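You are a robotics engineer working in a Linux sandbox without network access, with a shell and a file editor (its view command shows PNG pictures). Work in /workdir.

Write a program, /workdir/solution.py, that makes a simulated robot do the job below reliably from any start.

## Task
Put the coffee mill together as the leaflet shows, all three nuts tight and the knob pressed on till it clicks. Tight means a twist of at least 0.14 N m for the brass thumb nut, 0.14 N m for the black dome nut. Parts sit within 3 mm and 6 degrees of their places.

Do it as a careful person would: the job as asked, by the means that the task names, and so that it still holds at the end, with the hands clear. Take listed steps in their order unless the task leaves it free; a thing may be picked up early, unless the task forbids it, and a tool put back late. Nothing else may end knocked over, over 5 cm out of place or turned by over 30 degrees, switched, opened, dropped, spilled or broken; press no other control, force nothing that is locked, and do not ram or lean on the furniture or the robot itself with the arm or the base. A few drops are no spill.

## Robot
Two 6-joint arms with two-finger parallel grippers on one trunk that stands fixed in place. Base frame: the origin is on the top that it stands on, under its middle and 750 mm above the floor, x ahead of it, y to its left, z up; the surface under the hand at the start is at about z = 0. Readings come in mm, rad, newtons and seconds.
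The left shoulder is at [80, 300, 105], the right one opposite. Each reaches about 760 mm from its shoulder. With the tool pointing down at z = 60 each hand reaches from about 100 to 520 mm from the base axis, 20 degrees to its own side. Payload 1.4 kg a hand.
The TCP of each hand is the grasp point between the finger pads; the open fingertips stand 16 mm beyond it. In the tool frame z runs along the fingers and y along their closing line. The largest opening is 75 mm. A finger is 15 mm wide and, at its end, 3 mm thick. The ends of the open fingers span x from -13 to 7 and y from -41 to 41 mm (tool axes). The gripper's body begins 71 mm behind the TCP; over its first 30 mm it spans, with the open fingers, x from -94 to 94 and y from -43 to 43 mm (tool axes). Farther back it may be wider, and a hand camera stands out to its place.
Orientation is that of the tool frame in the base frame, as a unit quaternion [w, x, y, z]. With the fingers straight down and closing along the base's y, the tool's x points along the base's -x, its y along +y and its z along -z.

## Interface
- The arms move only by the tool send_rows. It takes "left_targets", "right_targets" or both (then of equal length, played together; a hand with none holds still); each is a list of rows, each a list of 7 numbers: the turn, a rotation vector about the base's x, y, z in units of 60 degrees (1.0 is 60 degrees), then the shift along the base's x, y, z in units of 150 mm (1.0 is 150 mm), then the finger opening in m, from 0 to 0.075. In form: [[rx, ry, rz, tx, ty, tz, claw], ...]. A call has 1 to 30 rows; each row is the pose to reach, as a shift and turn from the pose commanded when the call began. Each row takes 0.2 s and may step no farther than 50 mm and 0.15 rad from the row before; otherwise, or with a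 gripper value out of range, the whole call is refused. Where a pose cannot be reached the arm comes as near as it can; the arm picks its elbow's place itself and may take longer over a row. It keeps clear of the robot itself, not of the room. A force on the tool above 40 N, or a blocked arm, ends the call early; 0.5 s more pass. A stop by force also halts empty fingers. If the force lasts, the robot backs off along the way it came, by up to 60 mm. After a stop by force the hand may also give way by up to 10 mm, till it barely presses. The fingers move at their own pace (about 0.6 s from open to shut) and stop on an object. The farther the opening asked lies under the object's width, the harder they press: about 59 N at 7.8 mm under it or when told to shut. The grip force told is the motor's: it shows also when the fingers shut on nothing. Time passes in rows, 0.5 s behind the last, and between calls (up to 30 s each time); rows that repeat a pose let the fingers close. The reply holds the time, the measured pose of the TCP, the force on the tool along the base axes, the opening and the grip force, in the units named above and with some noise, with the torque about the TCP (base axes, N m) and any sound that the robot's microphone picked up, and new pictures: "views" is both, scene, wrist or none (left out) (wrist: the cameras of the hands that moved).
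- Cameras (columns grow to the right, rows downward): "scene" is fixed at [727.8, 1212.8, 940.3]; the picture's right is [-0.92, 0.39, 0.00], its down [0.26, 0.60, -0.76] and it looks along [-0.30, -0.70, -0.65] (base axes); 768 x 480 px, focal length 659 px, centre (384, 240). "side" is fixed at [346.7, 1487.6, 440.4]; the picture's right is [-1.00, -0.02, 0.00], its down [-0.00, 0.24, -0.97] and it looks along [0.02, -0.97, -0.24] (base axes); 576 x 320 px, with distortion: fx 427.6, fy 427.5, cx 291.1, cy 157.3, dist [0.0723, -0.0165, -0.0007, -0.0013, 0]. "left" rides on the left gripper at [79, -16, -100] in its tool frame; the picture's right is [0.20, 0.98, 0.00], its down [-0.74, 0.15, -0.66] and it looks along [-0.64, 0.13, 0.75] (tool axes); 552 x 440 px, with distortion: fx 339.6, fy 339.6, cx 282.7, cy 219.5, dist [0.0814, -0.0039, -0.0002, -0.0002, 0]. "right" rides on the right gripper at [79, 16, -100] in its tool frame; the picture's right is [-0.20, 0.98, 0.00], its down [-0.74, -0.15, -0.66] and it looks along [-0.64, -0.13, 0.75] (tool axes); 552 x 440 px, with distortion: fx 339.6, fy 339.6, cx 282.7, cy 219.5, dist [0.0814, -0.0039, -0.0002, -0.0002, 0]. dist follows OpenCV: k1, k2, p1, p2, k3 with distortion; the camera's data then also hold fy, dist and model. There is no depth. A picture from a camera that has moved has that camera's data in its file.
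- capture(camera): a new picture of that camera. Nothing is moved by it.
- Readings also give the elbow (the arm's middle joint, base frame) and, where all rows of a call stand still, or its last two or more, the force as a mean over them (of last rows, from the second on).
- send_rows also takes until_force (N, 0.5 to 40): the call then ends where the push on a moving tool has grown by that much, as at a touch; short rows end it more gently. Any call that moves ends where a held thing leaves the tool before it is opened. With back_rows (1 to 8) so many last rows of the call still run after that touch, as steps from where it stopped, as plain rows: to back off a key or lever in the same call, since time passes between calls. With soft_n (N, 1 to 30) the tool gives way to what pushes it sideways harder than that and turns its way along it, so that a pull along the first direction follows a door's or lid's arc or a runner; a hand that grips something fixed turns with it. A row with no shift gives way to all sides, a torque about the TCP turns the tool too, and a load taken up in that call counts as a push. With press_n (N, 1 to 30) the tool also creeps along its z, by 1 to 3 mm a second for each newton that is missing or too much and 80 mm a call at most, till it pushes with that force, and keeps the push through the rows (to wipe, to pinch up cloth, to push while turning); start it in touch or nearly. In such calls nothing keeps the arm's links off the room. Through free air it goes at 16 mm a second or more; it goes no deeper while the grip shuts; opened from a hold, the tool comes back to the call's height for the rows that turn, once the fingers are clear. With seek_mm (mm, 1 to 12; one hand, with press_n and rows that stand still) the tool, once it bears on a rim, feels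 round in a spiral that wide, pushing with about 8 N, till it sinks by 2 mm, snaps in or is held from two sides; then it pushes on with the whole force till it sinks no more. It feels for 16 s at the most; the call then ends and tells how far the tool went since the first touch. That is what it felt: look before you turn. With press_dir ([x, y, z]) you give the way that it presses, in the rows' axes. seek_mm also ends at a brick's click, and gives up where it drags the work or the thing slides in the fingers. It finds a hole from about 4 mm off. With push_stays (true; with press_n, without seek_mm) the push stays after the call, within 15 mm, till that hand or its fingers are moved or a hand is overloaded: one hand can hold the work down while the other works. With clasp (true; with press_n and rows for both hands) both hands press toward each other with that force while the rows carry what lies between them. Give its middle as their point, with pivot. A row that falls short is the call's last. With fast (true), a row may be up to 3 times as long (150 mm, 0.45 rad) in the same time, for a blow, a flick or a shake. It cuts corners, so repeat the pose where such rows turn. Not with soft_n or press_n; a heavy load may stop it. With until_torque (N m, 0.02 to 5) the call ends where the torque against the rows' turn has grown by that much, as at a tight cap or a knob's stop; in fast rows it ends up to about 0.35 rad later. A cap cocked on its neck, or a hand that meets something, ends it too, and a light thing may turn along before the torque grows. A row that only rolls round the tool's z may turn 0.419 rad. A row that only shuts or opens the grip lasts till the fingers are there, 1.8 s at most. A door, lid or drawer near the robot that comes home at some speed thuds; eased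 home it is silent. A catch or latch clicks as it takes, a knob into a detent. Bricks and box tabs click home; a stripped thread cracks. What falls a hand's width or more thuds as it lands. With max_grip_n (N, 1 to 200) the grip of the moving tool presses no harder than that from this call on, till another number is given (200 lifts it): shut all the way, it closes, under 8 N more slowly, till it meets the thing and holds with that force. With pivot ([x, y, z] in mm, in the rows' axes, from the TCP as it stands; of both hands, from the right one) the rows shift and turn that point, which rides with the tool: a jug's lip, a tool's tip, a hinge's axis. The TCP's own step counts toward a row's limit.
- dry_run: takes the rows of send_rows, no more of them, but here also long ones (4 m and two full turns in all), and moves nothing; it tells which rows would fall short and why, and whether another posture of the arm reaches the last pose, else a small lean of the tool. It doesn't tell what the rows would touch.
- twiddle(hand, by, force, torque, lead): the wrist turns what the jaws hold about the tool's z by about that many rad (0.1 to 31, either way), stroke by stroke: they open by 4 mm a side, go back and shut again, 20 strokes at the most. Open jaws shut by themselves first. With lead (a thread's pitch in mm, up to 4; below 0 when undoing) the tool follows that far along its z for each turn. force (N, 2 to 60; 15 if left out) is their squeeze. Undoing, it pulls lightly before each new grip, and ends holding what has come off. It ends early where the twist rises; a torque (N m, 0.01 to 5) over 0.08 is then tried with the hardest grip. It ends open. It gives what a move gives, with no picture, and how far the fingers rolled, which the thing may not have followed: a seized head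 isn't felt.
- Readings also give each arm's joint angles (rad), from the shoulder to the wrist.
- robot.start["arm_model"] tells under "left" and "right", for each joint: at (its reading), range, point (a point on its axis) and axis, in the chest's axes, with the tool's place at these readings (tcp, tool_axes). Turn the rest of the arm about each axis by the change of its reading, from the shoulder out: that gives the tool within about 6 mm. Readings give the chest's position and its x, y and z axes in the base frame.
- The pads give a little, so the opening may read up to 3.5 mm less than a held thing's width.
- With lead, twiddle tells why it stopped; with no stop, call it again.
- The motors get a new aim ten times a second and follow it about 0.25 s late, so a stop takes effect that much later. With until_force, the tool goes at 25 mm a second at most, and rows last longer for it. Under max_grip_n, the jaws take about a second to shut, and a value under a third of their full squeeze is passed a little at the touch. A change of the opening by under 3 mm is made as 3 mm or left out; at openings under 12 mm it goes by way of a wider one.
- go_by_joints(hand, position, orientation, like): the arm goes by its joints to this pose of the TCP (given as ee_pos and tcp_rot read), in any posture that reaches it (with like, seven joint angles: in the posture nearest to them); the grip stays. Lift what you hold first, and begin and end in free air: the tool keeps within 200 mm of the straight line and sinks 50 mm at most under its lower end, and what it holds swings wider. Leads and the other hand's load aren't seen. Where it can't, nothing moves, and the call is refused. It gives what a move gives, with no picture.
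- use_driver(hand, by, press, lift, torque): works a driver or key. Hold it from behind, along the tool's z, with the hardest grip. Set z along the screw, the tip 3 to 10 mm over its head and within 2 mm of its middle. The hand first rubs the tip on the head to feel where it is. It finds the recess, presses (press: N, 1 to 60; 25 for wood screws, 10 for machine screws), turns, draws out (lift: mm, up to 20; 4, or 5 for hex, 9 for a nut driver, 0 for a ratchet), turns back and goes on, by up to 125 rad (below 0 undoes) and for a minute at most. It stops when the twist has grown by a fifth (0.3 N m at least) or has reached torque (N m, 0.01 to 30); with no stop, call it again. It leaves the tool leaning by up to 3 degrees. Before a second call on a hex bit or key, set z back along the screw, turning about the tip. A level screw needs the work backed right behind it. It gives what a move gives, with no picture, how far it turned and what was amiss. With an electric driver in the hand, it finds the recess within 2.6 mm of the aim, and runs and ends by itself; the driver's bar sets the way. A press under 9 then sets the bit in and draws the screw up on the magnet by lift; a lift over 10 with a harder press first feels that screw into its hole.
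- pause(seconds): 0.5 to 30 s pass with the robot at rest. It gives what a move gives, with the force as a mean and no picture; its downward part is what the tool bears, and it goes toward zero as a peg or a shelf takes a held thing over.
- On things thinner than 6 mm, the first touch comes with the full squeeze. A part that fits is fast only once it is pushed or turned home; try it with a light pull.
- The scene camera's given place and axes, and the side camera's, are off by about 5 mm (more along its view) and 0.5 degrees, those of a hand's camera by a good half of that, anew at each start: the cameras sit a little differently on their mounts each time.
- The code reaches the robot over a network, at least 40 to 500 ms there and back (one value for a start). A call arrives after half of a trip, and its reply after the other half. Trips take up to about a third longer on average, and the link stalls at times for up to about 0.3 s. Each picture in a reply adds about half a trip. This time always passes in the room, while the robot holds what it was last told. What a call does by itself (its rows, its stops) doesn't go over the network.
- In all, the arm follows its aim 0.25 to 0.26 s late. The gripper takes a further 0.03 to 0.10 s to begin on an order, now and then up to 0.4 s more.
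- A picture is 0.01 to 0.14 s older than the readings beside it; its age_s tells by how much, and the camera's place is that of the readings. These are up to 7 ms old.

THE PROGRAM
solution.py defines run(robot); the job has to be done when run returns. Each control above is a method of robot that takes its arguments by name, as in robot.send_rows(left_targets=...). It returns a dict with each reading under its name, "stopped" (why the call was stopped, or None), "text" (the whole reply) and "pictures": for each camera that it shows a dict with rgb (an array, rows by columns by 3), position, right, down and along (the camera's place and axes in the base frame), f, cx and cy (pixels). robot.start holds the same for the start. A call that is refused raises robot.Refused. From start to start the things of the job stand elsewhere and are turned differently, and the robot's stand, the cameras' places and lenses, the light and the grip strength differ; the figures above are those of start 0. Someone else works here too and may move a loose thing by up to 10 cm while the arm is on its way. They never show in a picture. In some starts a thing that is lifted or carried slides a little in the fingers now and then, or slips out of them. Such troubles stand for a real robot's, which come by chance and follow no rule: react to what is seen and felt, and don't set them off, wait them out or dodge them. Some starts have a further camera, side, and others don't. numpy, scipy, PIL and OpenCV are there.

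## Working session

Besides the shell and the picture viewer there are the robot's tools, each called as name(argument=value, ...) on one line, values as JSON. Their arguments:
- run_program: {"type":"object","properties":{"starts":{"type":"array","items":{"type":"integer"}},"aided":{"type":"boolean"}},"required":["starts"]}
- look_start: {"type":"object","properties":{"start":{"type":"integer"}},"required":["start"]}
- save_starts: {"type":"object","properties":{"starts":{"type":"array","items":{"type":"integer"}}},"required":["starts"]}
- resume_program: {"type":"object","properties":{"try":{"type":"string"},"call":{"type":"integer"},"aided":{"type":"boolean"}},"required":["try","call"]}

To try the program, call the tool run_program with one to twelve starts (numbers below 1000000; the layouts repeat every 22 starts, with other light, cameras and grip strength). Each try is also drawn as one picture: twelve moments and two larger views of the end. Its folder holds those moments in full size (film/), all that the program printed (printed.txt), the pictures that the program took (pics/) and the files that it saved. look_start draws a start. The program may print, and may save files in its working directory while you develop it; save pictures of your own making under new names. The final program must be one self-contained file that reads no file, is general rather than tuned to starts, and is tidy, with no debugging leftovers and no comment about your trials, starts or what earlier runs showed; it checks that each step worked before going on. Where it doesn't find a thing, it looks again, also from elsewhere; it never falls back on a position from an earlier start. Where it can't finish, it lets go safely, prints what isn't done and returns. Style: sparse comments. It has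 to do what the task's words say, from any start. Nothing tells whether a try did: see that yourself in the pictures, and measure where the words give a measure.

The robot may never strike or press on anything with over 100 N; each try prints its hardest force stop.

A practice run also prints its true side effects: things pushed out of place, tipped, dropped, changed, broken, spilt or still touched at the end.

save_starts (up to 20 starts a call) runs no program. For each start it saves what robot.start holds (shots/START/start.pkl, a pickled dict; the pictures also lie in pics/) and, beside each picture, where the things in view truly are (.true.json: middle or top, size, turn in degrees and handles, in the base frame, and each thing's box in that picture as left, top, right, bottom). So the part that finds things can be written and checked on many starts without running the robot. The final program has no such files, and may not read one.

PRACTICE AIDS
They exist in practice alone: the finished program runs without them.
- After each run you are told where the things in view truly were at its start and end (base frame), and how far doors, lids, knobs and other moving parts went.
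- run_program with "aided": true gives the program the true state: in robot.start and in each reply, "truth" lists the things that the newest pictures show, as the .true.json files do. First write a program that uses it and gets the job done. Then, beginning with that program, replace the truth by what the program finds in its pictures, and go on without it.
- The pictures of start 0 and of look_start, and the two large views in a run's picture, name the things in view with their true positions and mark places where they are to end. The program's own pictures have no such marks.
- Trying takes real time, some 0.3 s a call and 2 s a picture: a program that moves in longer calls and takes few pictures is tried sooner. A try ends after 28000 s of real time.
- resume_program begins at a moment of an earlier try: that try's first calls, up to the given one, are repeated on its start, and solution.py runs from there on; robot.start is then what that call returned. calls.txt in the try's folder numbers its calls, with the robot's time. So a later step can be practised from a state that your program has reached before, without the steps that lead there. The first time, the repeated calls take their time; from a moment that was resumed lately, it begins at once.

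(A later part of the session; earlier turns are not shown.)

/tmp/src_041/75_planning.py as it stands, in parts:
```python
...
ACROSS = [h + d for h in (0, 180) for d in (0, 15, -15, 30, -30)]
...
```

run_program(starts=[332,334,335,337,338,340,341,343,344,347,349,351])

```text
start 332: the program ran to its end; ended at 1901 s after 1627 calls; force stops 0; side effects: none; picture: runs/041_start332/film.png
truly, at the start (base frame, mm): coffee mill body middle [387.0, 228.0, 47.0], turned -42.0 degrees; grounds drawer middle [258.0, 473.0, 21.0], turned -17.0 degrees; ring burr middle [96.0, 101.0, 11.0], turned -137.0 degrees; burr spindle middle [240.0, 168.0, 63.0], turned -126.0 degrees; copper hopper middle [669.0, 577.0, 23.0], turned 126.0 degrees; hopper lid middle [173.0, -49.0, 7.0], turned 123.0 degrees; grind wheel middle [-3.0, 228.0, 5.0], turned -61.0 degrees; steel crank middle [116.0, 407.0, 12.0], turned 155.0 degrees; brass thumb nut middle [480.0, 448.0, 8.0], turned -71.0 degrees; brass thumb nut middle [701.0, 433.0, 8.0], turned -168.0 degrees; black dome nut middle [313.0, 142.0, 10.0], turned -20.0 degrees; crank knob middle [508.0, 295.0, 13.0], turned 133.0 degrees; leaflet middle [598.0, 88.0, 133.0], turned -128.0 degrees; spindle block middle [240.0, 168.0, 7.0], turned -126.0 degrees
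truly, at the end (base frame, mm): coffee mill body middle [393.0, 226.0, 47.0], turned -136.0 degrees; grounds drawer middle [373.0, 246.0, 31.0], turned -135.0 degrees; ring burr middle [391.0, 226.0, 73.0], turned -136.0 degrees; burr spindle middle [392.0, 226.0, 111.0], turned -137.0 degrees; copper hopper middle [392.0, 226.0, 99.0], turned 44.0 degrees; hopper lid middle [392.0, 227.0, 129.0], turned -172.0 degrees; grind wheel middle [-3.0, 229.0, 5.0], turned -57.0 degrees; steel crank middle [116.0, 407.0, 12.0], turned 155.0 degrees; brass thumb nut middle [391.0, 154.0, 89.0], turned -179.0 degrees; brass thumb nut middle [393.0, 298.0, 89.0], turned -138.0 degrees; black dome nut middle [313.0, 142.0, 10.0], turned -20.0 degrees; crank knob middle [508.0, 295.0, 13.0], turned 133.0 degrees
the wheel slipped out of the fingers
the wheel is out of reach
the wheel is out of reach
the wheel is out of reach
the wheel is out of reach
the wheel is out of reach
the wheel is out of reach
the wheel is out of reach
Not in place: wheel, crank, dome, knob
t 1901.0

start 334: the program ran to its end; ended at 1389 s after 673 calls; force stops 0; side effects: none; picture: runs/041_start334/film.png
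truly, at the start (base frame, mm): coffee mill body middle [224.0, 349.0, 47.0], turned -79.0 degrees; grounds drawer middle [164.0, 546.0, 21.0], turned 91.0 degrees; ring burr middle [-6.0, 101.0, 11.0], turned -131.0 degrees; burr spindle middle [144.0, 178.0, 63.0], turned -94.0 degrees; copper hopper middle [241.0, 719.0, 23.0], turned 14.0 degrees; hopper lid middle [362.0, 5.0, 7.0], turned -62.0 degrees; grind wheel middle [384.0, 114.0, 5.0], turned 79.0 degrees; steel crank middle [237.0, 106.0, 12.0], turned -178.0 degrees; brass thumb nut middle [360.0, 541.0, 8.0], turned -50.0 degrees; brass thumb nut middle [439.0, 595.0, 8.0], turned -44.0 degrees; black dome nut middle [359.0, 242.0, 10.0], turned 169.0 degrees; crank knob middle [474.0, 520.0, 13.0], turned 11.0 degrees; ring shelf middle [341.0, -320.0, 6.0], turned -90.0 degrees; leaflet middle [549.0, 258.0, 133.0], turned -95.0 degrees; wooden pillar middle [228.0, -330.0, 60.0], turned -90.0 degrees; wooden pillar middle [228.0, -380.0, 60.0], turned -90.0 degrees
truly, at the end (base frame, mm): coffee mill body middle [305.0, 371.0, 47.0], turned -15.0 degrees; grounds drawer middle [298.0, 344.0, 31.0], turned -15.0 degrees; ring burr middle [305.0, 370.0, 73.0], turned -16.0 degrees; burr spindle middle [305.0, 369.0, 111.0], turned 70.0 degrees; copper hopper middle [305.0, 369.0, 99.0], turned -15.0 degrees; hopper lid middle [305.0, 369.0, 129.0], turned -10.0 degrees; grind wheel middle [306.0, 369.0, 141.0], turned 118.0 degrees; steel crank middle [346.0, 358.0, 158.0], turned -15.0 degrees; brass thumb nut middle [242.0, 334.0, 89.0], turned -72.0 degrees; brass thumb nut middle [368.0, 405.0, 89.0], turned -88.0 degrees; black dome nut middle [306.0, 369.0, 165.0], turned -118.0 degrees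; crank knob middle [389.0, 347.0, 173.0], turned -158.0 degrees; wooden pillar middle [228.0, -380.0, 60.0], turned -90.0 degrees; wooden pillar middle [228.0, -430.0, 60.0], turned -90.0 degrees; wooden pillar middle [228.0, -330.0, 60.0], turned -90.0 degrees; wooden pillar middle [176.0, -380.0, 60.0], turned -90.0 degrees
The mill is put together.
t 1388.8

start 335: the program ran to its end; ended at 2841 s after 2479 calls; force stops 1, the hardest at 59 N; side effects: none; picture: runs/041_start335/film.png
truly, at the start (base frame, mm): coffee mill body middle [393.0, 152.0, 47.0], turned -143.0 degrees; grounds drawer middle [319.0, 458.0, 21.0], turned 116.0 degrees; ring burr middle [102.0, -103.0, 11.0], turned -5.0 degrees; burr spindle middle [218.0, 76.0, 63.0], turned -130.0 degrees; copper hopper middle [224.0, 269.0, 23.0], turned 130.0 degrees; hopper lid middle [293.0, -22.0, 7.0], turned -5.0 degrees; grind wheel middle [182.0, -76.0, 5.0], turned 122.0 degrees; steel crank middle [101.0, 142.0, 12.0], turned 3.0 degrees; brass thumb nut middle [499.0, 273.0, 8.0], turned -97.0 degrees; brass thumb nut middle [596.0, 464.0, 8.0], turned -30.0 degrees; black dome nut middle [-35.0, -71.0, 10.0], turned -3.0 degrees; crank knob middle [618.0, 370.0, 13.0], turned 105.0 degrees; spindle block middle [218.0, 76.0, 7.0], turned -130.0 degrees; leaflet middle [550.0, -15.0, 133.0], turned -134.0 degrees; ring shelf middle [-92.0, -361.0, 6.0], turned -135.0 degrees
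truly, at the end (base frame, mm): coffee mill body middle [393.0, 152.0, 47.0], turned -144.0 degrees; grounds drawer middle [376.0, 174.0, 31.0], turned -144.0 degrees; ring burr middle [392.0, 153.0, 73.0], turned 35.0 degrees; burr spindle middle [393.0, 153.0, 111.0], turned -49.0 degrees; copper hopper middle [393.0, 152.0, 99.0], turned -144.0 degrees; hopper lid middle [393.0, 153.0, 129.0], turned 30.0 degrees; grind wheel middle [393.0, 152.0, 141.0], turned 179.0 degrees; steel crank middle [365.0, 185.0, 153.0], turned 130.0 degrees; brass thumb nut middle [404.0, 225.0, 89.0], turned -62.0 degrees; brass thumb nut middle [382.0, 82.0, 89.0], turned -66.0 degrees; black dome nut middle [32.0, -46.0, 10.0], turned 58.0 degrees; crank knob middle [618.0, 370.0, 13.0], turned 105.0 degrees
the ring does not go in
the ring does not go in
the dome is out of reach
the dome is out of reach
the dome is out of reach
the dome is out of reach
the dome is out of reach
the dome is out of reach
the dome is out of reach
the dome is out of reach
Not in place: dome, knob
t 2841.2

start 337: the program ran to its end; ended at 1511 s after 687 calls; force stops 0; side effects: none; picture: runs/041_start337/film.png
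truly, at the start (base frame, mm): coffee mill body middle [295.0, 343.0, 47.0], turned 75.0 degrees; grounds drawer middle [126.0, 547.0, 21.0], turned -57.0 degrees; ring burr middle [307.0, 132.0, 11.0], turned -87.0 degrees; burr spindle middle [130.0, 155.0, 63.0], turned -102.0 degrees; copper hopper middle [95.0, 775.0, 23.0], turned 45.0 degrees; hopper lid middle [198.0, -95.0, 7.0], turned -35.0 degrees; grind wheel middle [168.0, 31.0, 5.0], turned 66.0 degrees; steel crank middle [369.0, 10.0, 12.0], turned -161.0 degrees; brass thumb nut middle [343.0, 512.0, 8.0], turned -96.0 degrees; brass thumb nut middle [297.0, 560.0, 8.0], turned -168.0 degrees; crank knob middle [303.0, 789.0, 13.0], turned 74.0 degrees; leaflet middle [523.0, 281.0, 133.0], turned -94.0 degrees; ring shelf middle [341.0, -370.0, 6.0], turned -90.0 degrees; wooden pillar middle [228.0, -380.0, 60.0], turned -90.0 degrees; wooden pillar middle [228.0, -430.0, 60.0], turned -90.0 degrees; ring shelf middle [218.0, -265.0, 6.0], turned -90.0 degrees
truly, at the end (base frame, mm): coffee mill body middle [324.0, 272.0, 47.0], turned 180.0 degrees; grounds drawer middle [325.0, 300.0, 31.0], turned 180.0 degrees; ring burr middle [324.0, 273.0, 73.0], turned 0.0 degrees; burr spindle middle [323.0, 273.0, 111.0], turned -105.0 degrees; copper hopper middle [324.0, 273.0, 99.0], turned -1.0 degrees; hopper lid middle [323.0, 272.0, 129.0], turned 40.0 degrees; grind wheel middle [323.0, 272.0, 141.0], turned 133.0 degrees; steel crank middle [281.0, 272.0, 157.0], turned -180.0 degrees; brass thumb nut middle [375.0, 323.0, 89.0], turned -132.0 degrees; brass thumb nut middle [273.0, 222.0, 89.0], turned 178.0 degrees; black dome nut middle [322.0, 272.0, 164.0], turned -74.0 degrees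; crank knob middle [237.0, 272.0, 173.0], turned -90.0 degrees; wooden pillar middle [228.0, -380.0, 60.0], turned -90.0 degrees; wooden pillar middle [228.0, -430.0, 60.0], turned -90.0 degrees; wooden pillar middle [176.0, -380.0, 60.0], turned -90.0 degrees; wooden pillar middle [176.0, -430.0, 60.0], turned -90.0 degrees
The mill is put together.
t 1510.4

start 338: the program ran to its end; ended at 1650 s after 875 calls; force stops 0; side effects: none; picture: runs/041_start338/film.png
truly, at the start (base frame, mm): coffee mill body middle [216.0, 375.0, 47.0], turned 149.0 degrees; grounds drawer middle [398.0, 208.0, 21.0], turned -157.0 degrees; ring burr middle [70.0, 98.0, 11.0], turned 117.0 degrees; burr spindle middle [152.0, 168.0, 63.0], turned -129.0 degrees; copper hopper middle [535.0, 612.0, 23.0], turned 119.0 degrees; hopper lid middle [16.0, -121.0, 7.0], turned -40.0 degrees; grind wheel middle [101.0, 24.0, 5.0], turned -16.0 degrees; steel crank middle [264.0, -48.0, 12.0], turned 177.0 degrees; brass thumb nut middle [701.0, 292.0, 8.0], turned 179.0 degrees; brass thumb nut middle [554.0, 421.0, 8.0], turned 96.0 degrees; black dome nut middle [148.0, -16.0, 10.0], turned -89.0 degrees; crank knob middle [448.0, 416.0, 13.0], turned -93.0 degrees; spindle block middle [152.0, 168.0, 7.0], turned -129.0 degrees; leaflet middle [530.0, -30.0, 133.0], turned -131.0 degrees; ring shelf middle [-92.0, -361.0, 6.0], turned -135.0 degrees
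truly, at the end (base frame, mm): coffee mill body middle [266.0, 88.0, 47.0], turned 135.0 degrees; grounds drawer middle [286.0, 108.0, 31.0], turned 136.0 degrees; ring burr middle [267.0, 89.0, 73.0], turned 136.0 degrees; burr spindle middle [267.0, 89.0, 111.0], turned 31.0 degrees; copper hopper middle [267.0, 88.0, 99.0], turned -45.0 degrees; hopper lid middle [267.0, 89.0, 129.0], turned -45.0 degrees; grind wheel middle [267.0, 89.0, 141.0], turned -105.0 degrees; steel crank middle [237.0, 118.0, 158.0], turned 136.0 degrees; brass thumb nut middle [339.0, 89.0, 89.0], turned 135.0 degrees; brass thumb nut middle [195.0, 88.0, 89.0], turned 31.0 degrees; black dome nut middle [266.0, 89.0, 164.0], turned -53.0 degrees; crank knob middle [205.0, 148.0, 174.0], turned 112.0 degrees
the drawer slipped out of the fingers
the crank slipped out of the fingers
The mill is put together.
t 1650.2

start 340: the program ran to its end; ended at 1716 s after 865 calls; force stops 0; side effects: none; picture: runs/041_start340/film.png
truly, at the start (base frame, mm): coffee mill body middle [387.0, 111.0, 47.0], turned -130.0 degrees; grounds drawer middle [319.0, 387.0, 21.0], turned -17.0 degrees; ring burr middle [285.0, 17.0, 11.0], turned 50.0 degrees; burr spindle middle [151.0, 80.0, 63.0], turned -120.0 degrees; copper hopper middle [485.0, 572.0, 23.0], turned -174.0 degrees; hopper lid middle [112.0, -145.0, 7.0], turned 75.0 degrees; grind wheel middle [92.0, -5.0, 5.0], turned 137.0 degrees; steel crank middle [280.0, 209.0, 12.0], turned -131.0 degrees; brass thumb nut middle [511.0, 424.0, 8.0], turned 83.0 degrees; brass thumb nut middle [708.0, 454.0, 8.0], turned 92.0 degrees; crank knob middle [511.0, 248.0, 13.0], turned 113.0 degrees; spindle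 block middle [151.0, 80.0, 7.0], turned -120.0 degrees; leaflet middle [558.0, -34.0, 133.0], turned -132.0 degrees; ring shelf middle [-92.0, -361.0, 6.0], turned -135.0 degrees; ring shelf middle [-104.0, -200.0, 6.0], turned -135.0 degrees
truly, at the end (base frame, mm): coffee mill body middle [388.0, 111.0, 47.0], turned -130.0 degrees; grounds drawer middle [367.0, 129.0, 31.0], turned -130.0 degrees; burr spindle middle [387.0, 110.0, 111.0], turned -56.0 degrees; copper hopper middle [387.0, 111.0, 99.0], turned -130.0 degrees; hopper lid middle [387.0, 110.0, 129.0], turned 132.0 degrees; grind wheel middle [387.0, 110.0, 141.0], turned -107.0 degrees; steel crank middle [360.0, 78.0, 157.0], turned -131.0 degrees; brass thumb nut middle [394.0, 39.0, 89.0], turned -5.0 degrees; brass thumb nut middle [380.0, 183.0, 89.0], turned 19.0 degrees; black dome nut middle [387.0, 109.0, 165.0], turned -65.0 degrees; crank knob middle [331.0, 44.0, 173.0], turned 117.0 degrees
The mill is put together.
t 1716.4

start 341: the program ran to its end; ended at 1831 s after 1042 calls; force stops 1, the hardest at 59 N; side effects: none; picture: runs/041_start341/film.png
truly, at the start (base frame, mm): coffee mill body middle [225.0, 406.0, 47.0], turned 158.0 degrees; grounds drawer middle [280.0, 586.0, 21.0], turned 89.0 degrees; ring burr middle [304.0, 54.0, 11.0], turned 105.0 degrees; burr spindle middle [263.0, 193.0, 63.0], turned -121.0 degrees; copper hopper middle [68.0, 748.0, 23.0], turned 117.0 degrees; hopper lid middle [162.0, 23.0, 7.0], turned 65.0 degrees; grind wheel middle [80.0, 472.0, 5.0], turned -178.0 degrees; steel crank middle [370.0, 376.0, 12.0], turned -106.0 degrees; brass thumb nut middle [260.0, 717.0, 8.0], turned 145.0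 degrees; brass thumb nut middle [405.0, 570.0, 8.0], turned 129.0 degrees; black dome nut middle [411.0, 129.0, 10.0], turned -140.0 degrees; crank knob middle [334.0, 792.0, 13.0], turned -171.0 degrees; ring shelf middle [341.0, -270.0, 6.0], turned -90.0 degrees; leaflet middle [561.0, 344.0, 133.0], turned -92.0 degrees; wooden pillar middle [228.0, -280.0, 60.0], turned -90.0 degrees; wooden pillar middle [228.0, -330.0, 60.0], turned -90.0 degrees
truly, at the end (base frame, mm): coffee mill body middle [109.0, 107.0, 47.0], turned 43.0 degrees; grounds drawer middle [128.0, 86.0, 31.0], turned 43.0 degrees; ring burr middle [109.0, 107.0, 73.0], turned -136.0 degrees; burr spindle middle [109.0, 107.0, 111.0], turned 129.0 degrees; copper hopper middle [109.0, 106.0, 99.0], turned -137.0 degrees; hopper lid middle [109.0, 107.0, 129.0], turned 60.0 degrees; grind wheel middle [109.0, 107.0, 141.0], turned -12.0 degrees; steel crank middle [139.0, 135.0, 158.0], turned 42.0 degrees; brass thumb nut middle [107.0, 34.0, 89.0], turned 2.0 degrees; brass thumb nut middle [111.0, 178.0, 89.0], turned -26.0 degrees; black dome nut middle [109.0, 107.0, 165.0], turned -74.0 degrees; crank knob middle [172.0, 165.0, 174.0], turned 135.0 degrees; wooden pillar middle [228.0, -380.0, 60.0], turned -90.0 degrees; wooden pillar middle [176.0, -380.0, 60.0], turned -90.0 degrees; wooden pillar middle [228.0, -330.0, 60.0], turned -90.0 degrees; wooden pillar middle [176.0, -330.0, 60.0], turned -90.0 degrees
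the drawer is not in its place
the drawer is not in its place
The mill is put together.
t 1830.6

start 343: the program ran to its end; ended at 1620 s after 807 calls; force stops 0; side effects: none; picture: runs/041_start343/film.png
truly, at the start (base frame, mm): coffee mill body middle [359.0, 165.0, 47.0], turned 138.0 degrees; grounds drawer middle [451.0, 418.0, 21.0], turned -135.0 degrees; ring burr middle [271.0, 394.0, 11.0], turned -57.0 degrees; burr spindle middle [174.0, 114.0, 63.0], turned -126.0 degrees; copper hopper middle [728.0, 454.0, 23.0], turned 95.0 degrees; hopper lid middle [111.0, -146.0, 7.0], turned 147.0 degrees; grind wheel middle [52.0, 167.0, 5.0], turned 155.0 degrees; steel crank middle [285.0, 305.0, 12.0], turned -123.0 degrees; brass thumb nut middle [550.0, 283.0, 8.0], turned -158.0 degrees; brass thumb nut middle [411.0, 314.0, 8.0], turned 56.0 degrees; black dome nut middle [134.0, -21.0, 10.0], turned -20.0 degrees; crank knob middle [347.0, 482.0, 13.0], turned -150.0 degrees; leaflet middle [530.0, 9.0, 133.0], turned -138.0 degrees; spindle block middle [174.0, 114.0, 7.0], turned -126.0 degrees
truly, at the end (base frame, mm): coffee mill body middle [351.0, 134.0, 47.0], turned 135.0 degrees; grounds drawer middle [371.0, 153.0, 31.0], turned 135.0 degrees; ring burr middle [352.0, 134.0, 73.0], turned -45.0 degrees; burr spindle middle [352.0, 135.0, 111.0], turned -148.0 degrees; copper hopper middle [352.0, 135.0, 99.0], turned -45.0 degrees; hopper lid middle [352.0, 135.0, 129.0], turned -139.0 degrees; grind wheel middle [352.0, 135.0, 141.0], turned 61.0 degrees; steel crank middle [321.0, 163.0, 158.0], turned 137.0 degrees; brass thumb nut middle [280.0, 134.0, 89.0], turned 175.0 degrees; brass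 thumb nut middle [424.0, 135.0, 89.0], turned 14.0 degrees; black dome nut middle [351.0, 135.0, 164.0], turned -122.0 degrees; crank knob middle [289.0, 193.0, 173.0], turned 175.0 degrees
The mill is put together.
t 1619.9

start 344: the program ran to its end; ended at 1467 s after 731 calls; force stops 1, the hardest at 40 N; side effects: none; picture: runs/041_start344/film.png
truly, at the start (base frame, mm): coffee mill body middle [294.0, 462.0, 47.0], turned 84.0 degrees; grounds drawer middle [106.0, 494.0, 21.0], turned 87.0 degrees; ring burr middle [185.0, 250.0, 11.0], turned 69.0 degrees; burr spindle middle [175.0, 137.0, 63.0], turned -71.0 degrees; copper hopper middle [97.0, 740.0, 23.0], turned 60.0 degrees; hopper lid middle [319.0, 67.0, 7.0], turned -176.0 degrees; grind wheel middle [151.0, -95.0, 5.0], turned -119.0 degrees; steel crank middle [359.0, -110.0, 12.0], turned -170.0 degrees; brass thumb nut middle [262.0, 691.0, 8.0], turned 31.0 degrees; brass thumb nut middle [287.0, 346.0, 8.0], turned 8.0 degrees; black dome nut middle [103.0, 147.0, 10.0], turned -88.0 degrees; crank knob middle [397.0, 627.0, 13.0], turned 3.0 degrees; leaflet middle [530.0, 362.0, 133.0], turned -97.0 degrees; ring shelf middle [341.0, -370.0, 6.0], turned -90.0 degrees; wooden pillar middle [228.0, -380.0, 60.0], turned -90.0 degrees; wooden pillar middle [228.0, -430.0, 60.0], turned -90.0 degrees
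truly, at the end (base frame, mm): coffee mill body middle [317.0, 213.0, 47.0], turned -1.0 degrees; grounds drawer middle [316.0, 185.0, 31.0], turned -1.0 degrees; ring burr middle [316.0, 211.0, 73.0], turned 179.0 degrees; copper hopper middle [316.0, 211.0, 99.0], turned -1.0 degrees; hopper lid middle [317.0, 211.0, 129.0], turned -172.0 degrees; grind wheel middle [317.0, 211.0, 141.0], turned -59.0 degrees; steel crank middle [359.0, 211.0, 158.0], turned 0.0 degrees; brass thumb nut middle [265.0, 161.0, 89.0], turned -8.0 degrees; brass thumb nut middle [368.0, 262.0, 89.0], turned -11.0 degrees; black dome nut middle [318.0, 211.0, 164.0], turned -78.0 degrees; crank knob middle [403.0, 212.0, 173.0], turned 60.0 degrees; wooden pillar middle [228.0, -380.0, 60.0], turned -90.0 degrees; wooden pillar middle [228.0, -430.0, 60.0], turned -90.0 degrees; wooden pillar middle [176.0, -380.0, 60.0], turned -90.0 degrees; wooden pillar middle [176.0, -430.0, 60.0], turned -90.0 degrees; wooden pillar middle [228.0, -480.0, 60.0], turned -90.0 degrees
The mill is put together.
t 1466.6

start 347: the program ran to its end; ended at 1510 s after 683 calls; force stops 0; side effects: none; picture: runs/041_start347/film.png
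truly, at the start (base frame, mm): coffee mill body middle [224.0, 350.0, 47.0], turned 90.0 degrees; grounds drawer middle [202.0, 500.0, 21.0], turned -87.0 degrees; ring burr middle [370.0, 282.0, 11.0], turned -8.0 degrees; burr spindle middle [279.0, 173.0, 63.0], turned -90.0 degrees; copper hopper middle [226.0, 821.0, 23.0], turned 65.0 degrees; hopper lid middle [388.0, 14.0, 7.0], turned -3.0 degrees; grind wheel middle [111.0, 164.0, 5.0], turned -124.0 degrees; steel crank middle [215.0, 34.0, 12.0], turned 19.0 degrees; brass thumb nut middle [392.0, 626.0, 8.0], turned 160.0 degrees; brass thumb nut middle [-1.0, 459.0, 8.0], turned 147.0 degrees; crank knob middle [46.0, 593.0, 13.0], turned -12.0 degrees; ring shelf middle [341.0, -320.0, 6.0], turned -90.0 degrees; leaflet middle [535.0, 379.0, 133.0], turned -91.0 degrees; wooden pillar middle [228.0, -330.0, 60.0], turned -90.0 degrees; wooden pillar middle [228.0, -380.0, 60.0], turned -90.0 degrees; spindle block middle [279.0, 173.0, 7.0], turned -90.0 degrees
truly, at the end (base frame, mm): coffee mill body middle [330.0, 310.0, 47.0], turned 180.0 degrees; grounds drawer middle [330.0, 338.0, 31.0], turned 180.0 degrees; ring burr middle [330.0, 311.0, 73.0], turned 0.0 degrees; burr spindle middle [330.0, 311.0, 111.0], turned -104.0 degrees; copper hopper middle [330.0, 311.0, 99.0], turned -1.0 degrees; hopper lid middle [329.0, 311.0, 129.0], turned 34.0 degrees; grind wheel middle [329.0, 310.0, 141.0], turned -112.0 degrees; steel crank middle [287.0, 310.0, 157.0], turned -179.0 degrees; brass thumb nut middle [382.0, 362.0, 89.0], turned 139.0 degrees; brass thumb nut middle [279.0, 260.0, 89.0], turned 15.0 degrees; black dome nut middle [328.0, 311.0, 164.0], turned -17.0 degrees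; crank knob middle [243.0, 310.0, 173.0], turned -173.0 degrees; wooden pillar middle [228.0, -430.0, 60.0], turned -90.0 degrees; wooden pillar middle [228.0, -380.0, 60.0], turned -90.0 degrees; wooden pillar middle [176.0, -430.0, 60.0], turned -90.0 degrees; wooden pillar middle [176.0, -380.0, 60.0], turned -90.0 degrees
The mill is put together.
t 1510.3

start 349: the program ran to its end; ended at 1871 s after 799 calls; force stops 0; side effects: none; picture: runs/041_start349/film.png
truly, at the start (base frame, mm): coffee mill body middle [360.0, 249.0, 47.0], turned -149.0 degrees; grounds drawer middle [362.0, 473.0, 21.0], turned -48.0 degrees; ring burr middle [140.0, 53.0, 11.0], turned 121.0 degrees; burr spindle middle [268.0, 92.0, 63.0], turned -171.0 degrees; copper hopper middle [687.0, 371.0, 23.0], turned 24.0 degrees; hopper lid middle [141.0, -99.0, 7.0], turned -148.0 degrees; grind wheel middle [81.0, 102.0, 5.0], turned -17.0 degrees; steel crank middle [169.0, 343.0, 12.0], turned 176.0 degrees; brass thumb nut middle [544.0, 531.0, 8.0], turned -171.0 degrees; brass thumb nut middle [561.0, 330.0, 8.0], turned -29.0 degrees; black dome nut middle [-34.0, 125.0, 10.0], turned -109.0 degrees; crank knob middle [797.0, 528.0, 13.0], turned -25.0 degrees; leaflet middle [513.0, 63.0, 133.0], turned -140.0 degrees; spindle block middle [268.0, 92.0, 7.0], turned -171.0 degrees
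truly, at the end (base frame, mm): coffee mill body middle [361.0, 249.0, 47.0], turned -149.0 degrees; grounds drawer middle [347.0, 274.0, 31.0], turned -149.0 degrees; ring burr middle [360.0, 250.0, 73.0], turned -149.0 degrees; burr spindle middle [360.0, 250.0, 111.0], turned -76.0 degrees; copper hopper middle [360.0, 251.0, 99.0], turned 31.0 degrees; hopper lid middle [360.0, 250.0, 129.0], turned -90.0 degrees; grind wheel middle [360.0, 250.0, 141.0], turned 87.0 degrees; steel crank middle [324.0, 230.0, 158.0], turned -151.0 degrees; brass thumb nut middle [378.0, 320.0, 89.0], turned -149.0 degrees; brass thumb nut middle [342.0, 180.0, 89.0], turned -20.0 degrees; black dome nut middle [359.0, 250.0, 164.0], turned -112.0 degrees; crank knob middle [285.0, 208.0, 173.0], turned -114.0 degrees
The mill is put together.
t 1870.4

start 351: the program ran to its end; ended at 3187 s after 1174 calls; force stops 0; side effects: none; picture: runs/041_start351/film.png
truly, at the start (base frame, mm): coffee mill body middle [395.0, 213.0, 47.0], turned 124.0 degrees; grounds drawer middle [423.0, 462.0, 21.0], turned -57.0 degrees; ring burr middle [210.0, 377.0, 11.0], turned 74.0 degrees; burr spindle middle [187.0, 202.0, 63.0], turned -104.0 degrees; copper hopper middle [541.0, 617.0, 23.0], turned 113.0 degrees; hopper lid middle [37.0, 131.0, 7.0], turned 140.0 degrees; grind wheel middle [193.0, -112.0, 5.0], turned -175.0 degrees; steel crank middle [245.0, 50.0, 12.0], turned 174.0 degrees; brass thumb nut middle [535.0, 288.0, 8.0], turned -147.0 degrees; brass thumb nut middle [614.0, 528.0, 8.0], turned 119.0 degrees; black dome nut middle [234.0, 281.0, 10.0], turned -159.0 degrees; crank knob middle [685.0, 349.0, 13.0], turned 177.0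 degrees; spindle block middle [187.0, 202.0, 7.0], turned -104.0 degrees; leaflet middle [509.0, -3.0, 133.0], turned -133.0 degrees; ring shelf middle [-92.0, -290.0, 6.0], turned -135.0 degrees
truly, at the end (base frame, mm): coffee mill body middle [394.0, 212.0, 47.0], turned 124.0 degrees; grounds drawer middle [418.0, 228.0, 31.0], turned 124.0 degrees; burr spindle middle [394.0, 213.0, 111.0], turned -70.0 degrees; copper hopper middle [394.0, 213.0, 99.0], turned -56.0 degrees; hopper lid middle [394.0, 213.0, 129.0], turned -171.0 degrees; grind wheel middle [394.0, 214.0, 141.0], turned -118.0 degrees; steel crank middle [370.0, 248.0, 157.0], turned 125.0 degrees; brass thumb nut middle [466.0, 199.0, 89.0], turned -109.0 degrees; brass thumb nut middle [324.0, 227.0, 89.0], turned 69.0 degrees; black dome nut middle [393.0, 214.0, 164.0], turned 3.0 degrees; crank knob middle [344.0, 284.0, 173.0], turned -166.0 degrees
not found: knob
not found: knob
not found: knob
The mill is put together.
t 3186.8
```

```bash
cd /workdir; cat > dev/ev.sh <<'E'
#!/bin/bash
# ev.sh run start from-pattern n
grep -E "LOST|note|NOTHING|recognise|follow_up|TROUBLE|to_seat|to_spot|nudging|take|put|seated|CK|press|ACROSS|swing|in_seat|peck|rub|force|choose_site" /workdir/runs/$(printf %03d $1)_start$2/log.txt | sed 's/np.float64//g; s/array//g; s/, None//; s/work advance advance//; s/  */ /g' | cut -c1-${5:-135} | sed -n "/$3/,\$p" | head -${4:-30}
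E
chmod +x dev/ev.sh; dev/ev.sh 41 332 "CK lid" 32; echo; dev/ev.sh 41 335 "CK crank" 26
```

```text
== CK lid call 462 t 975.7 real 1706
 to_seat wheel left w39 lean18 q[-2.82 -0.21 2.56 1.04 0.21 -0.59]
!! TROUBLE Stuck('the wheel slipped out of the fingers') call 478 fit insert fetch take line follow play <genexpr> send send
 lose ('LOST', 'wheel', ([ -6., 223., 25.]))
 note ('wheel', 'worth 0.62', ([ -8., 223., 5.]), 'yaw -2 tilt 0')
 to_seat wheel left w39 lean30 q[-2.21 0.16 2.33 1.15 -0.01 0.02]
 take (False, 'wheel', 59.1, 'level 82.6/1.5', 'call', 501, 't', 1048.6)
 to_seat none wheel
 to_spot none wheel
 lose ('LOST', 'wheel', ([ -7., 223., 5.]))
!! TROUBLE Stuck('the wheel is out of reach') call 612 fit insert fetch rearrange
 note ('wheel', 'worth 0.69', ([ -6., 224., 5.]), 'yaw -4 tilt 0')
 to_seat none wheel
 to_spot none wheel
 lose ('LOST', 'wheel', ([ -6., 224., 5.]))
!! TROUBLE Stuck('the wheel is out of reach') call 758 fit insert fetch rearrange
 note ('wheel', 'worth 0.57', ([ -6., 224., 5.]), 'yaw 1 tilt 0')
 to_seat none wheel
 to_spot none wheel
 lose ('LOST', 'wheel', ([ -6., 224., 5.]))
!! TROUBLE Stuck('the wheel is out of reach') call 895 fit insert fetch rearrange
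 note ('wheel', 'worth 0.65', ([ -8., 224., 5.]), 'yaw -0 tilt 0')
 to_seat none wheel
 to_spot none wheel
 lose ('LOST', 'wheel', ([ -8., 224., 5.]))
!! TROUBLE Stuck('the wheel is out of reach') call 1106 fit insert fetch rearrange
 note ('wheel', 'worth 0.56', ([ -8., 223., 5.]), 'yaw 1 tilt 0')
 to_seat none wheel
 to_spot none wheel
 lose ('LOST', 'wheel', ([ -8., 223., 5.]))
!! TROUBLE Stuck('the wheel is out of reach') call 1323 fit insert fetch rearrange
 note ('wheel', 'worth 0.60', ([ -9., 224., 5.]), 'yaw -1 tilt 0')

== CK crank call 936 t 1739.0 real 2742
 to_seat none dome
 to_spot dome right w21 lean18 q[ 2.33 0.21 2.08 0.93 -0.27 1. ] to 421/-85/-135 tilt0
 take (False, 'dome', 45.0, 'level 45.9/2.5', 'call', 949, 't', 1761.2)
 to_seat none dome
 to_spot none dome
 nudging ('dome', '384/-105/-1', 'right', 0, 'lean', 18.00000000000001, ([-65.31, -61.18, 14.78]), ([ 61.82, -35.69, 0. ]))
 lose ('LOST', 'dome', ([-14., -87., 10.]))
 note ('dome', 'worth 0.49', ([-15., -69., 10.]), 'yaw -3 tilt 0')
 to_seat none dome
 to_spot none dome
 lose ('LOST', 'dome', ([-15., -69., 10.]))
!! TROUBLE Stuck('the dome is out of reach') call 2104 fit_nut insert fetch rearrange
 note ('dome', 'worth 0.80', ([-14., -69., 10.]), 'yaw 1 tilt 0')
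 to_seat none dome
 to_spot dome right w21 lean42 q[ 2.07 -0.55 2.74 0.17 -0.31 -0.4 ] to 305/-78/-15 tilt0
 take (False, 'dome', 41.5, 'level 72.9/2.5', 'call', 2136, 't', 2028.6)
 to_seat none dome
 to_spot dome right w21 lean36 q[ 2.51 -0.14 2.62 0.48 -0.62 1.7 ] to 421/-85/119 tilt0
 #2156 send t2069 n4 r [-57.3, -52.5, 41.6] F [2.46, -5.4, 25.36] T [-0.28, 0.24, 0.02] w 24.8 0.1 stopped in row 1 (right hand): the f
 take (False, 'dome', 41.5, 'level 48.2/2.5', 'call', 2159, 't', 2074.3)
 to_seat none dome
 to_spot dome right w21 lean48 q[ 2.27 -0.44 2.71 0.19 -0.64 -0.77] to 550/-60/-30 tilt0
 take (False, 'dome', 45.6, 'level 37.0/2.5', 'call', 2343, 't', 2124.9)
 to_seat none dome
 to_spot none dome
```

```bash
cd /workdir; ls src dev | head -150; wc -l src/*.py; ls runs | tail -15
```

```text
dev:
F0.py
H.py
O.py
S.py
V.py
X.py
__pycache__
b1.py
b2.py
b3.py
b4.py
b5.py
build.py
c1.py
c2.py
c3.py
c4.py
cal_11.pkl
cal_7.pkl
d1.py
d2.py
d3.py
d4.py
d5.py
e1.py
e2.py
e3.py
e4.py
e5.py
e6.py
ed.py
ev.sh
f1.py
f2.py
f3.py
g1.py
g10.py
g11.py
g12.py
g13.py
g2.py
g3.py
g4.py
g5.py
g6.py
g6.sh
g7.py
g8.py
g9.py
k1.py
k2.py
k3.py
k4.py
kin0.py
l2.py
layouts.py
lg.sh
lib0.py
lst.py
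m1.py
m10.py
m2.pkl
m2.py
m3.pkl
m3.py
m4.py
m4_crank.pkl
m4_dome.pkl
m4_drawer.pkl
m4_hopper.pkl
m4_knob.pkl
m4_nut.pkl
m4_ring.pkl
m4_spindle.pkl
m4_wheel.pkl
m5.py
m6.py
m7.py
m8.py
m9.py
mem1.py
mem2.py
mon.sh
mont.py
n1.py
n10.py
n11.py
n2.py
n3.py
n4.py
n5.py
n6.py
n7.py
n8.py
n9.py
p1.py
p2.py
p3.py
p4.py
pv.py
r1.py
r311.py
s1.py
s2.py
t1.py
t2.py
t_ik.py
tb.sh
v1.py
v2.py
v3.py
x1.py
x10.py
x11.py
x12.py
x13.py
x14.py
x15.py
x2.py
x3.py
x4.py
x5.py
x6.py
x7.py
x8.py
x9.py
y1.py
y2.py
y3.py
y4.py
y5.py
y6.py
y7.py
y8.py
z1.py
z2.py
z3.py

src:
10_geom.py
20_solids.py
25_parts.py
30_vision.py
40_belief.py
50_arm.py
60_world.py
70_search.py
75_planning.py
78_finder.py
   146 src/10_geom.py
   178 src/20_solids.py
    83 src/25_parts.py
   220 src/30_vision.py
    82 src/40_belief.py
   283 src/50_arm.py
   449 src/60_world.py
   187 src/70_search.py
   522 src/75_planning.py
   256 src/78_finder.py
   241 src/80_handling.py
   412 src/90_job.py
  3059 total
038_start328
039_start321
040_start311
041_start332
041_start334
041_start335
041_start337
041_start338
041_start340
041_start341
041_start343
041_start344
041_start347
041_start349
041_start351
```

```bash
cd /workdir; cat src/10_geom.py src/20*.py
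```

```text
"""Assemble the coffee mill: find the parts by their outlines, then fit them in the leaflet's order."""
import functools
import itertools
import math
import re

import cv2
import numpy as np
from scipy import ndimage
from scipy.optimize import least_squares
from scipy.spatial import ConvexHull
from scipy.spatial.distance import cdist
from scipy.spatial.transform import Rotation

# ---------------------------------------------------------------- geometry (mm, rad)

PI = math.pi
DEG = PI / 180
UP = np.array([0.0, 0.0, 1.0])


def vec(*v):
    return np.array(v, float)


def norm(v):
    return math.sqrt(np.dot(v, v))


def unit(v):
    return v / (np.linalg.norm(v, axis=-1, keepdims=True) + 1e-12)


def wrap(a, period=2 * PI):
    return (a + period / 2) % period - period / 2


def skew(v):
    return np.array([[0, -v[2], v[1]], [v[2], 0, -v[0]], [-v[1], v[0], 0.0]])


def rot(w):
    a = norm(w)
    if a < 1e-9:
        return np.eye(3) + skew(w)
    k = skew(np.asarray(w) / a)
    return np.eye(3) + math.sin(a) * k + (1 - math.cos(a)) * k @ k


def rotvec(R):
    v = vec(R[2, 1] - R[1, 2], R[0, 2] - R[2, 0], R[1, 0] - R[0, 1]) / 2
    s, c = norm(v), (R[0, 0] + R[1, 1] + R[2, 2] - 1) / 2
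    if c < -0.99:
        return Rotation.from_matrix(R[:3, :3]).as_rotvec()
    return v if s < 1e-9 else v * (math.atan2(s, c) / s)


def rx(a):
    c, s = math.cos(a), math.sin(a)
    return np.array([[1, 0, 0], [0, c, -s], [0, s, c]])


def ry(a):
    c, s = math.cos(a), math.sin(a)
    return np.array([[c, 0, s], [0, 1, 0], [-s, 0, c]])


def rz(a):
    c, s = math.cos(a), math.sin(a)
    return np.array([[c, -s, 0], [s, c, 0], [0, 0, 1]])


def pose(p=(0, 0, 0), R=None):
    T = np.eye(4)
    T[:3, 3] = p
    if R is not None:
        T[:3, :3] = R
    return T


def flat(x, y, yaw=0.0, z=0.0):
    return pose((x, y, z), rz(yaw))


def inv(T):
    return pose(-T[:3, :3].T @ T[:3, 3], T[:3, :3].T)


def apply(T, P):
    return np.asarray(P, float) @ T[:3, :3].T + T[:3, 3]


def shifted(T, d):
    return pose(T[:3, 3] + d, T[:3, :3])


def lifted(T, height):
    T = np.array(T)
    T[..., 2, 3] += height
    return T


def turned(T, w, about):
    R = rot(w)
    return pose(about + R @ (T[:3, 3] - about), R @ T[:3, :3])


def step(T, d):
    """T moved by the twist d = (shift, turn), given in its own axes."""
    return T @ pose(d[:3], rot(d[3:]))


def twist(A, B):
    """The twist that takes pose A to pose B."""
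    R = A[:3, :3].T
    return np.concatenate([R @ (B[:3, 3] - A[:3, 3]), rotvec(R @ B[:3, :3])])


def adjoint(T):
    A = np.zeros((6, 6))
    A[:3, :3] = A[3:, 3:] = T[:3, :3]
    A[:3, 3:] = skew(T[:3, 3]) @ T[:3, :3]
    return A


def yaw_of(T):
    return math.atan2(T[1, 0] - T[0, 1], T[0, 0] + T[1, 1])


def bearing(v):
    return math.atan2(v[1], v[0])


def tilt_of(T):
    return math.acos(min(1.0, max(-1.0, T[2, 2])))


def spread(mm, deg):
    return np.diag(np.concatenate([np.broadcast_to(mm, 3), np.broadcast_to(deg, 3) * DEG]) ** 2)


def about(point, cov):
    A = adjoint(pose(point))
    return A @ cov @ A.T


# ---------------------------------------------------------------- solids

def polygon_distance(poly, Q):
    d2, inside = np.full(len(Q), np.inf), np.zeros(len(Q), bool)
    for a, b in zip(poly, np.roll(poly, -1, 0)):
        e, w = b - a, Q - a
        t = np.clip(w @ e / (e @ e + 1e-12), 0, 1)
        d2 = np.minimum(d2, (w[:, 0] - t * e[0]) ** 2 + (w[:, 1] - t * e[1]) ** 2)
        if e[1]:
            inside ^= ((a[1] > Q[:, 1]) != (b[1] > Q[:, 1])) & (w[:, 0] < w[:, 1] * e[0] / e[1])
    return np.sqrt(d2) * np.where(inside, -1, 1)


def circle(r, n=24, x=0.0, y=0.0, phase=0.0):
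    a = phase + np.arange(n) * 2 * PI / n
    return np.stack([x + r * np.cos(a), y + r * np.sin(a)], 1)


def rounded(hx, hy, r, n=4):
    return np.array([(sx * (hx - r) + r * math.cos(a), sy * (hy - r) + r * math.sin(a))
                     for k, (sx, sy) in enumerate([(1, 1), (-1, 1), (-1, -1), (1, -1)])
                     for a in np.linspace(k * PI / 2, (k + 1) * PI / 2, n + 1)])


class Piece:
    """A stack of rings: a prism or a turned form, added to a solid or cut from it."""

    def __init__(self, rings, distance, cut, frame):
        self.rings, self.local_distance, self.cut = rings, distance, cut
        self.frame = np.eye(4) if frame is None else frame

    def distance(self, P):
        return self.local_distance(apply(inv(self.frame), P))

    def edges(self):
        """Rows of: start, end and the normals of the two faces that meet there."""
        A = self.rings
        B = np.roll(A, -1, 1)
        N = unit(np.cross(B[:-1] - A[1:], B[1:] - A[:-1]))
        cap = np.broadcast_to(UP, (1,) + N.shape[1:])
        around = np.stack([A, B, np.concatenate([-cap, N]), np.concatenate([N, cap])], 2)
        along = np.stack([A[:-1], A[1:], np.roll(N, 1, 1), N], 2)
        E = np.concatenate([around.reshape(-1, 4, 3), along.reshape(-1, 4, 3)]) @ self.frame[:3, :3].T
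        E[:, :2] += self.frame[:3, 3]
        return E


def prism(poly, z0, z1, cut=False, frame=None):
    poly = np.asarray(poly, float)

    def distance(P):
        a, b = polygon_distance(poly, P[:, :2]), np.maximum(z0 - P[:, 2], P[:, 2] - z1)
        return np.minimum(np.maximum(a, b), 0) + np.hypot(np.maximum(a, 0), np.maximum(b, 0))
    return Piece(np.array([np.c_[poly, np.full(len(poly), z)] for z in (z0, z1)]), distance, cut, frame)


def box(x0, x1, y0, y1, z0, z1, cut=False, frame=None):
    return prism([(x0, y0), (x1, y0), (x1, y1), (x0, y1)], z0, z1, cut, frame)


def lathe(profile, cut=False, frame=None, n=40):
    profile = np.asarray(profile, float)
    section = np.vstack([profile, profile[::-1] * [-1, 1]])
    rings = np.array([np.c_[circle(r, n), np.full(n, z)] for r, z in profile])
    return Piece(rings, lambda P: polygon_distance(section, np.c_[np.hypot(P[:, 0], P[:, 1]), P[:, 2]]), cut, frame)


def loft(sections, cut=False, frame=None):
    """Rectangles (x0, x1, y0, y1, z), joined in the order of their z."""
    rings = np.array([[(x0, y0, z), (x1, y0, z), (x1, y1, z), (x0, y1, z)] for x0, x1, y0, y1, z in sections], float)
    x0, x1, y0, y1, z = np.array(sections, float).T
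    front, side = (np.vstack([np.c_[b, z], np.c_[a, z][::-1]]) for a, b in ((x0, x1), (y0, y1)))
    return Piece(rings, lambda P: np.maximum(polygon_distance(front, P[:, ::2]), polygon_distance(side, P[:, 1:])),
                 cut, frame)


def rod(r, z0, z1, cut=False, frame=None, n=24):
    return lathe([(r, z0), (r, z1)], cut, frame, n)


class Solid:
    """Pieces combined in order, with points along its edges and a table of distances to it."""

    def __init__(self, pieces, spacing=1.2, cell=1.0, turns=1, crisp=1.0, tilts=(0,), roll=0, rough=0.0):
        self.pieces, self.cell, self.turns, self.crisp, self.rough = pieces, cell, turns, crisp, rough
        self.stances = [ry(tilt * DEG) @ rz(roll * DEG * (0 < tilt < 180)) for tilt in tilts]
        corners = np.vstack([apply(p.frame, p.rings.reshape(-1, 3)) for p in pieces if not p.cut])
        self.lo, self.hi = corners.min(0), corners.max(0)
        self.middle = (self.lo + self.hi) / 2
        self.radius = np.linalg.norm(corners - self.middle, axis=1).max()
        self.hull = corners[ConvexHull(corners).vertices]
        E = np.vstack([p.edges() for p in pieces])
        length = np.linalg.norm(E[:, 1] - E[:, 0], axis=1)
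        count = np.ceil(length / spacing).astype(int)
        row = np.repeat(np.arange(len(E)), count)
        t = np.concatenate([(np.arange(n) + 0.5) / n for n in count if n])
        P = E[row, 0] + (E[row, 1] - E[row, 0]) * t[:, None]
        T, N1, N2 = unit(E[row, 1] - E[row, 0]), E[row, 2], E[row, 3]
        a, b = self.facing(P, T, N1), self.facing(P, T, N2)
        keep, N1, N2 = a * b != 0, N1 * a[:, None], N2 * b[:, None]
        self.source = row[keep], t[keep]
        self.P, self.T, self.N1, self.N2 = P[keep], T[keep], N1[keep], N2[keep]
        self.length = (length / np.maximum(count, 1))[row[keep]]
        self.sharp = np.sum(self.N1 * self.N2, 1) < math.cos(38 * DEG)
        self.shell, self.table = np.vstack([self.hull, self.P[::10]]), None

    def attitudes(self, stance):
        """All the ways it can lie in a stance, 10 degrees apart."""
        span = 360 if abs(stance[2, 2]) < 0.99 else 360 // (self.turns or 36)
        return [rz(yaw * DEG) @ stance for yaw in range(0, span, 10)]

    def level(self, T):
        """The way of lying on the table that comes nearest to a pose."""
        stance = max(self.stances, key=lambda R: R[2, 2] * T[2, 2] + norm(R[2, :2]) * norm(T[2, :2]))
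        return rz(bearing(T[:3, 2]) if abs(stance[2, 2]) < 0.99 else bearing(T[:3, 1]) - PI / 2) @ stance

    def resting(self, x, y, R):
        """The pose in which it lies on the table with its middle over (x, y)."""
        return pose((*(vec(x, y) - R[:2] @ self.middle), -(self.hull @ R[2]).min()), R)

    def sliding(self, T, mm, deg):
        """The covariance for having slid, turned or rolled on the table."""
        A, rolls = adjoint(inv(T) @ pose(apply(T, self.middle))), self.turns == 2 and abs(T[2, 2]) < 0.5
        return A @ spread((mm, mm, 0.1), (0.1, 0.1, deg)) @ A.T + spread(0, (0, 0, 1.5 * deg * rolls))

    def keep_edges(self, keep):
        self.P, self.T, self.N1, self.N2, self.length, self.sharp = (
            a[keep] for a in (self.P, self.T, self.N1, self.N2, self.length, self.sharp))

    def exact(self, P):
        d = np.full(len(P), np.inf)
        for p in self.pieces:
            d = np.maximum(d, -p.distance(P)) if p.cut else np.minimum(d, p.distance(P))
        return d

    def facing(self, P, T, N):
        """+1 or -1 where a face with normal N or -N ends at the edge point, else 0."""
        S = np.cross(T, N)
        return np.sign(sum(k * (self.exact(P + 0.6 * s * S - 0.2 * k * N) < 0) for s in (1, -1) for k in (1, -1)))

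    def distance(self, P):
        if self.table is None:
            self.origin = self.lo - 6
            axes = [np.arange(a, b + 6 + self.cell, self.cell) for a, b in zip(self.origin, self.hi)]
            slabs = (np.stack(np.meshgrid(xs, *axes[1:], indexing="ij"), -1) for xs in np.array_split(axes[0], 12))
            self.table = np.vstack([self.exact(s.reshape(-1, 3)).reshape(s.shape[:3]) for s in slabs], dtype=np.float32)
        at = (P - self.origin) / self.cell
        near = np.clip(at, 0, np.array(self.table.shape) - 1)
        d = ndimage.map_coordinates(self.table, near.T, order=1)
        return np.where(d > 0, np.hypot(d, np.linalg.norm(at - near, axis=1) * self.cell), d)

    def hides(self, P, eye, grow=-0.3):
        """Which of the points P are hidden from the eye by this solid (all in its own axes)."""
        way = eye - P
        far = np.linalg.norm(way, axis=1)
        way = way / far[:, None]
        with np.errstate(divide="ignore", invalid="ignore"):
            a, b = (self.lo - 1 - max(grow, 0) - P) / way, (self.hi + 1 + max(grow, 0) - P) / way
        s = np.maximum(np.minimum(a, b).max(1), 0.0)
        end = np.minimum(np.maximum(a, b).min(1), far)
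        hidden, live = np.zeros(len(P), bool), np.flatnonzero(s < end)
        while len(live):
            d = self.distance(P[live] + way[live] * s[live, None]) - grow
            hidden[live[d < 0]] = True
            s[live] += np.maximum(d, self.cell * 0.8)
            live = live[(d >= 0) & (s[live] < end[live])]
        return hidden

    def outline(self, eye):
        """Indices of the edge points that show from the eye, and whether each bounds a face."""
        way = unit(eye - self.P)
        a, b = np.sum(way * self.N1, 1), np.sum(way * self.N2, 1)
        rim = (a > 0) != (b > 0)
        k = np.flatnonzero(rim | (self.sharp & (a > 0) & (b > 0)))
        k = k[~self.hides(self.P[k], eye)]
        return k, rim[k]
```

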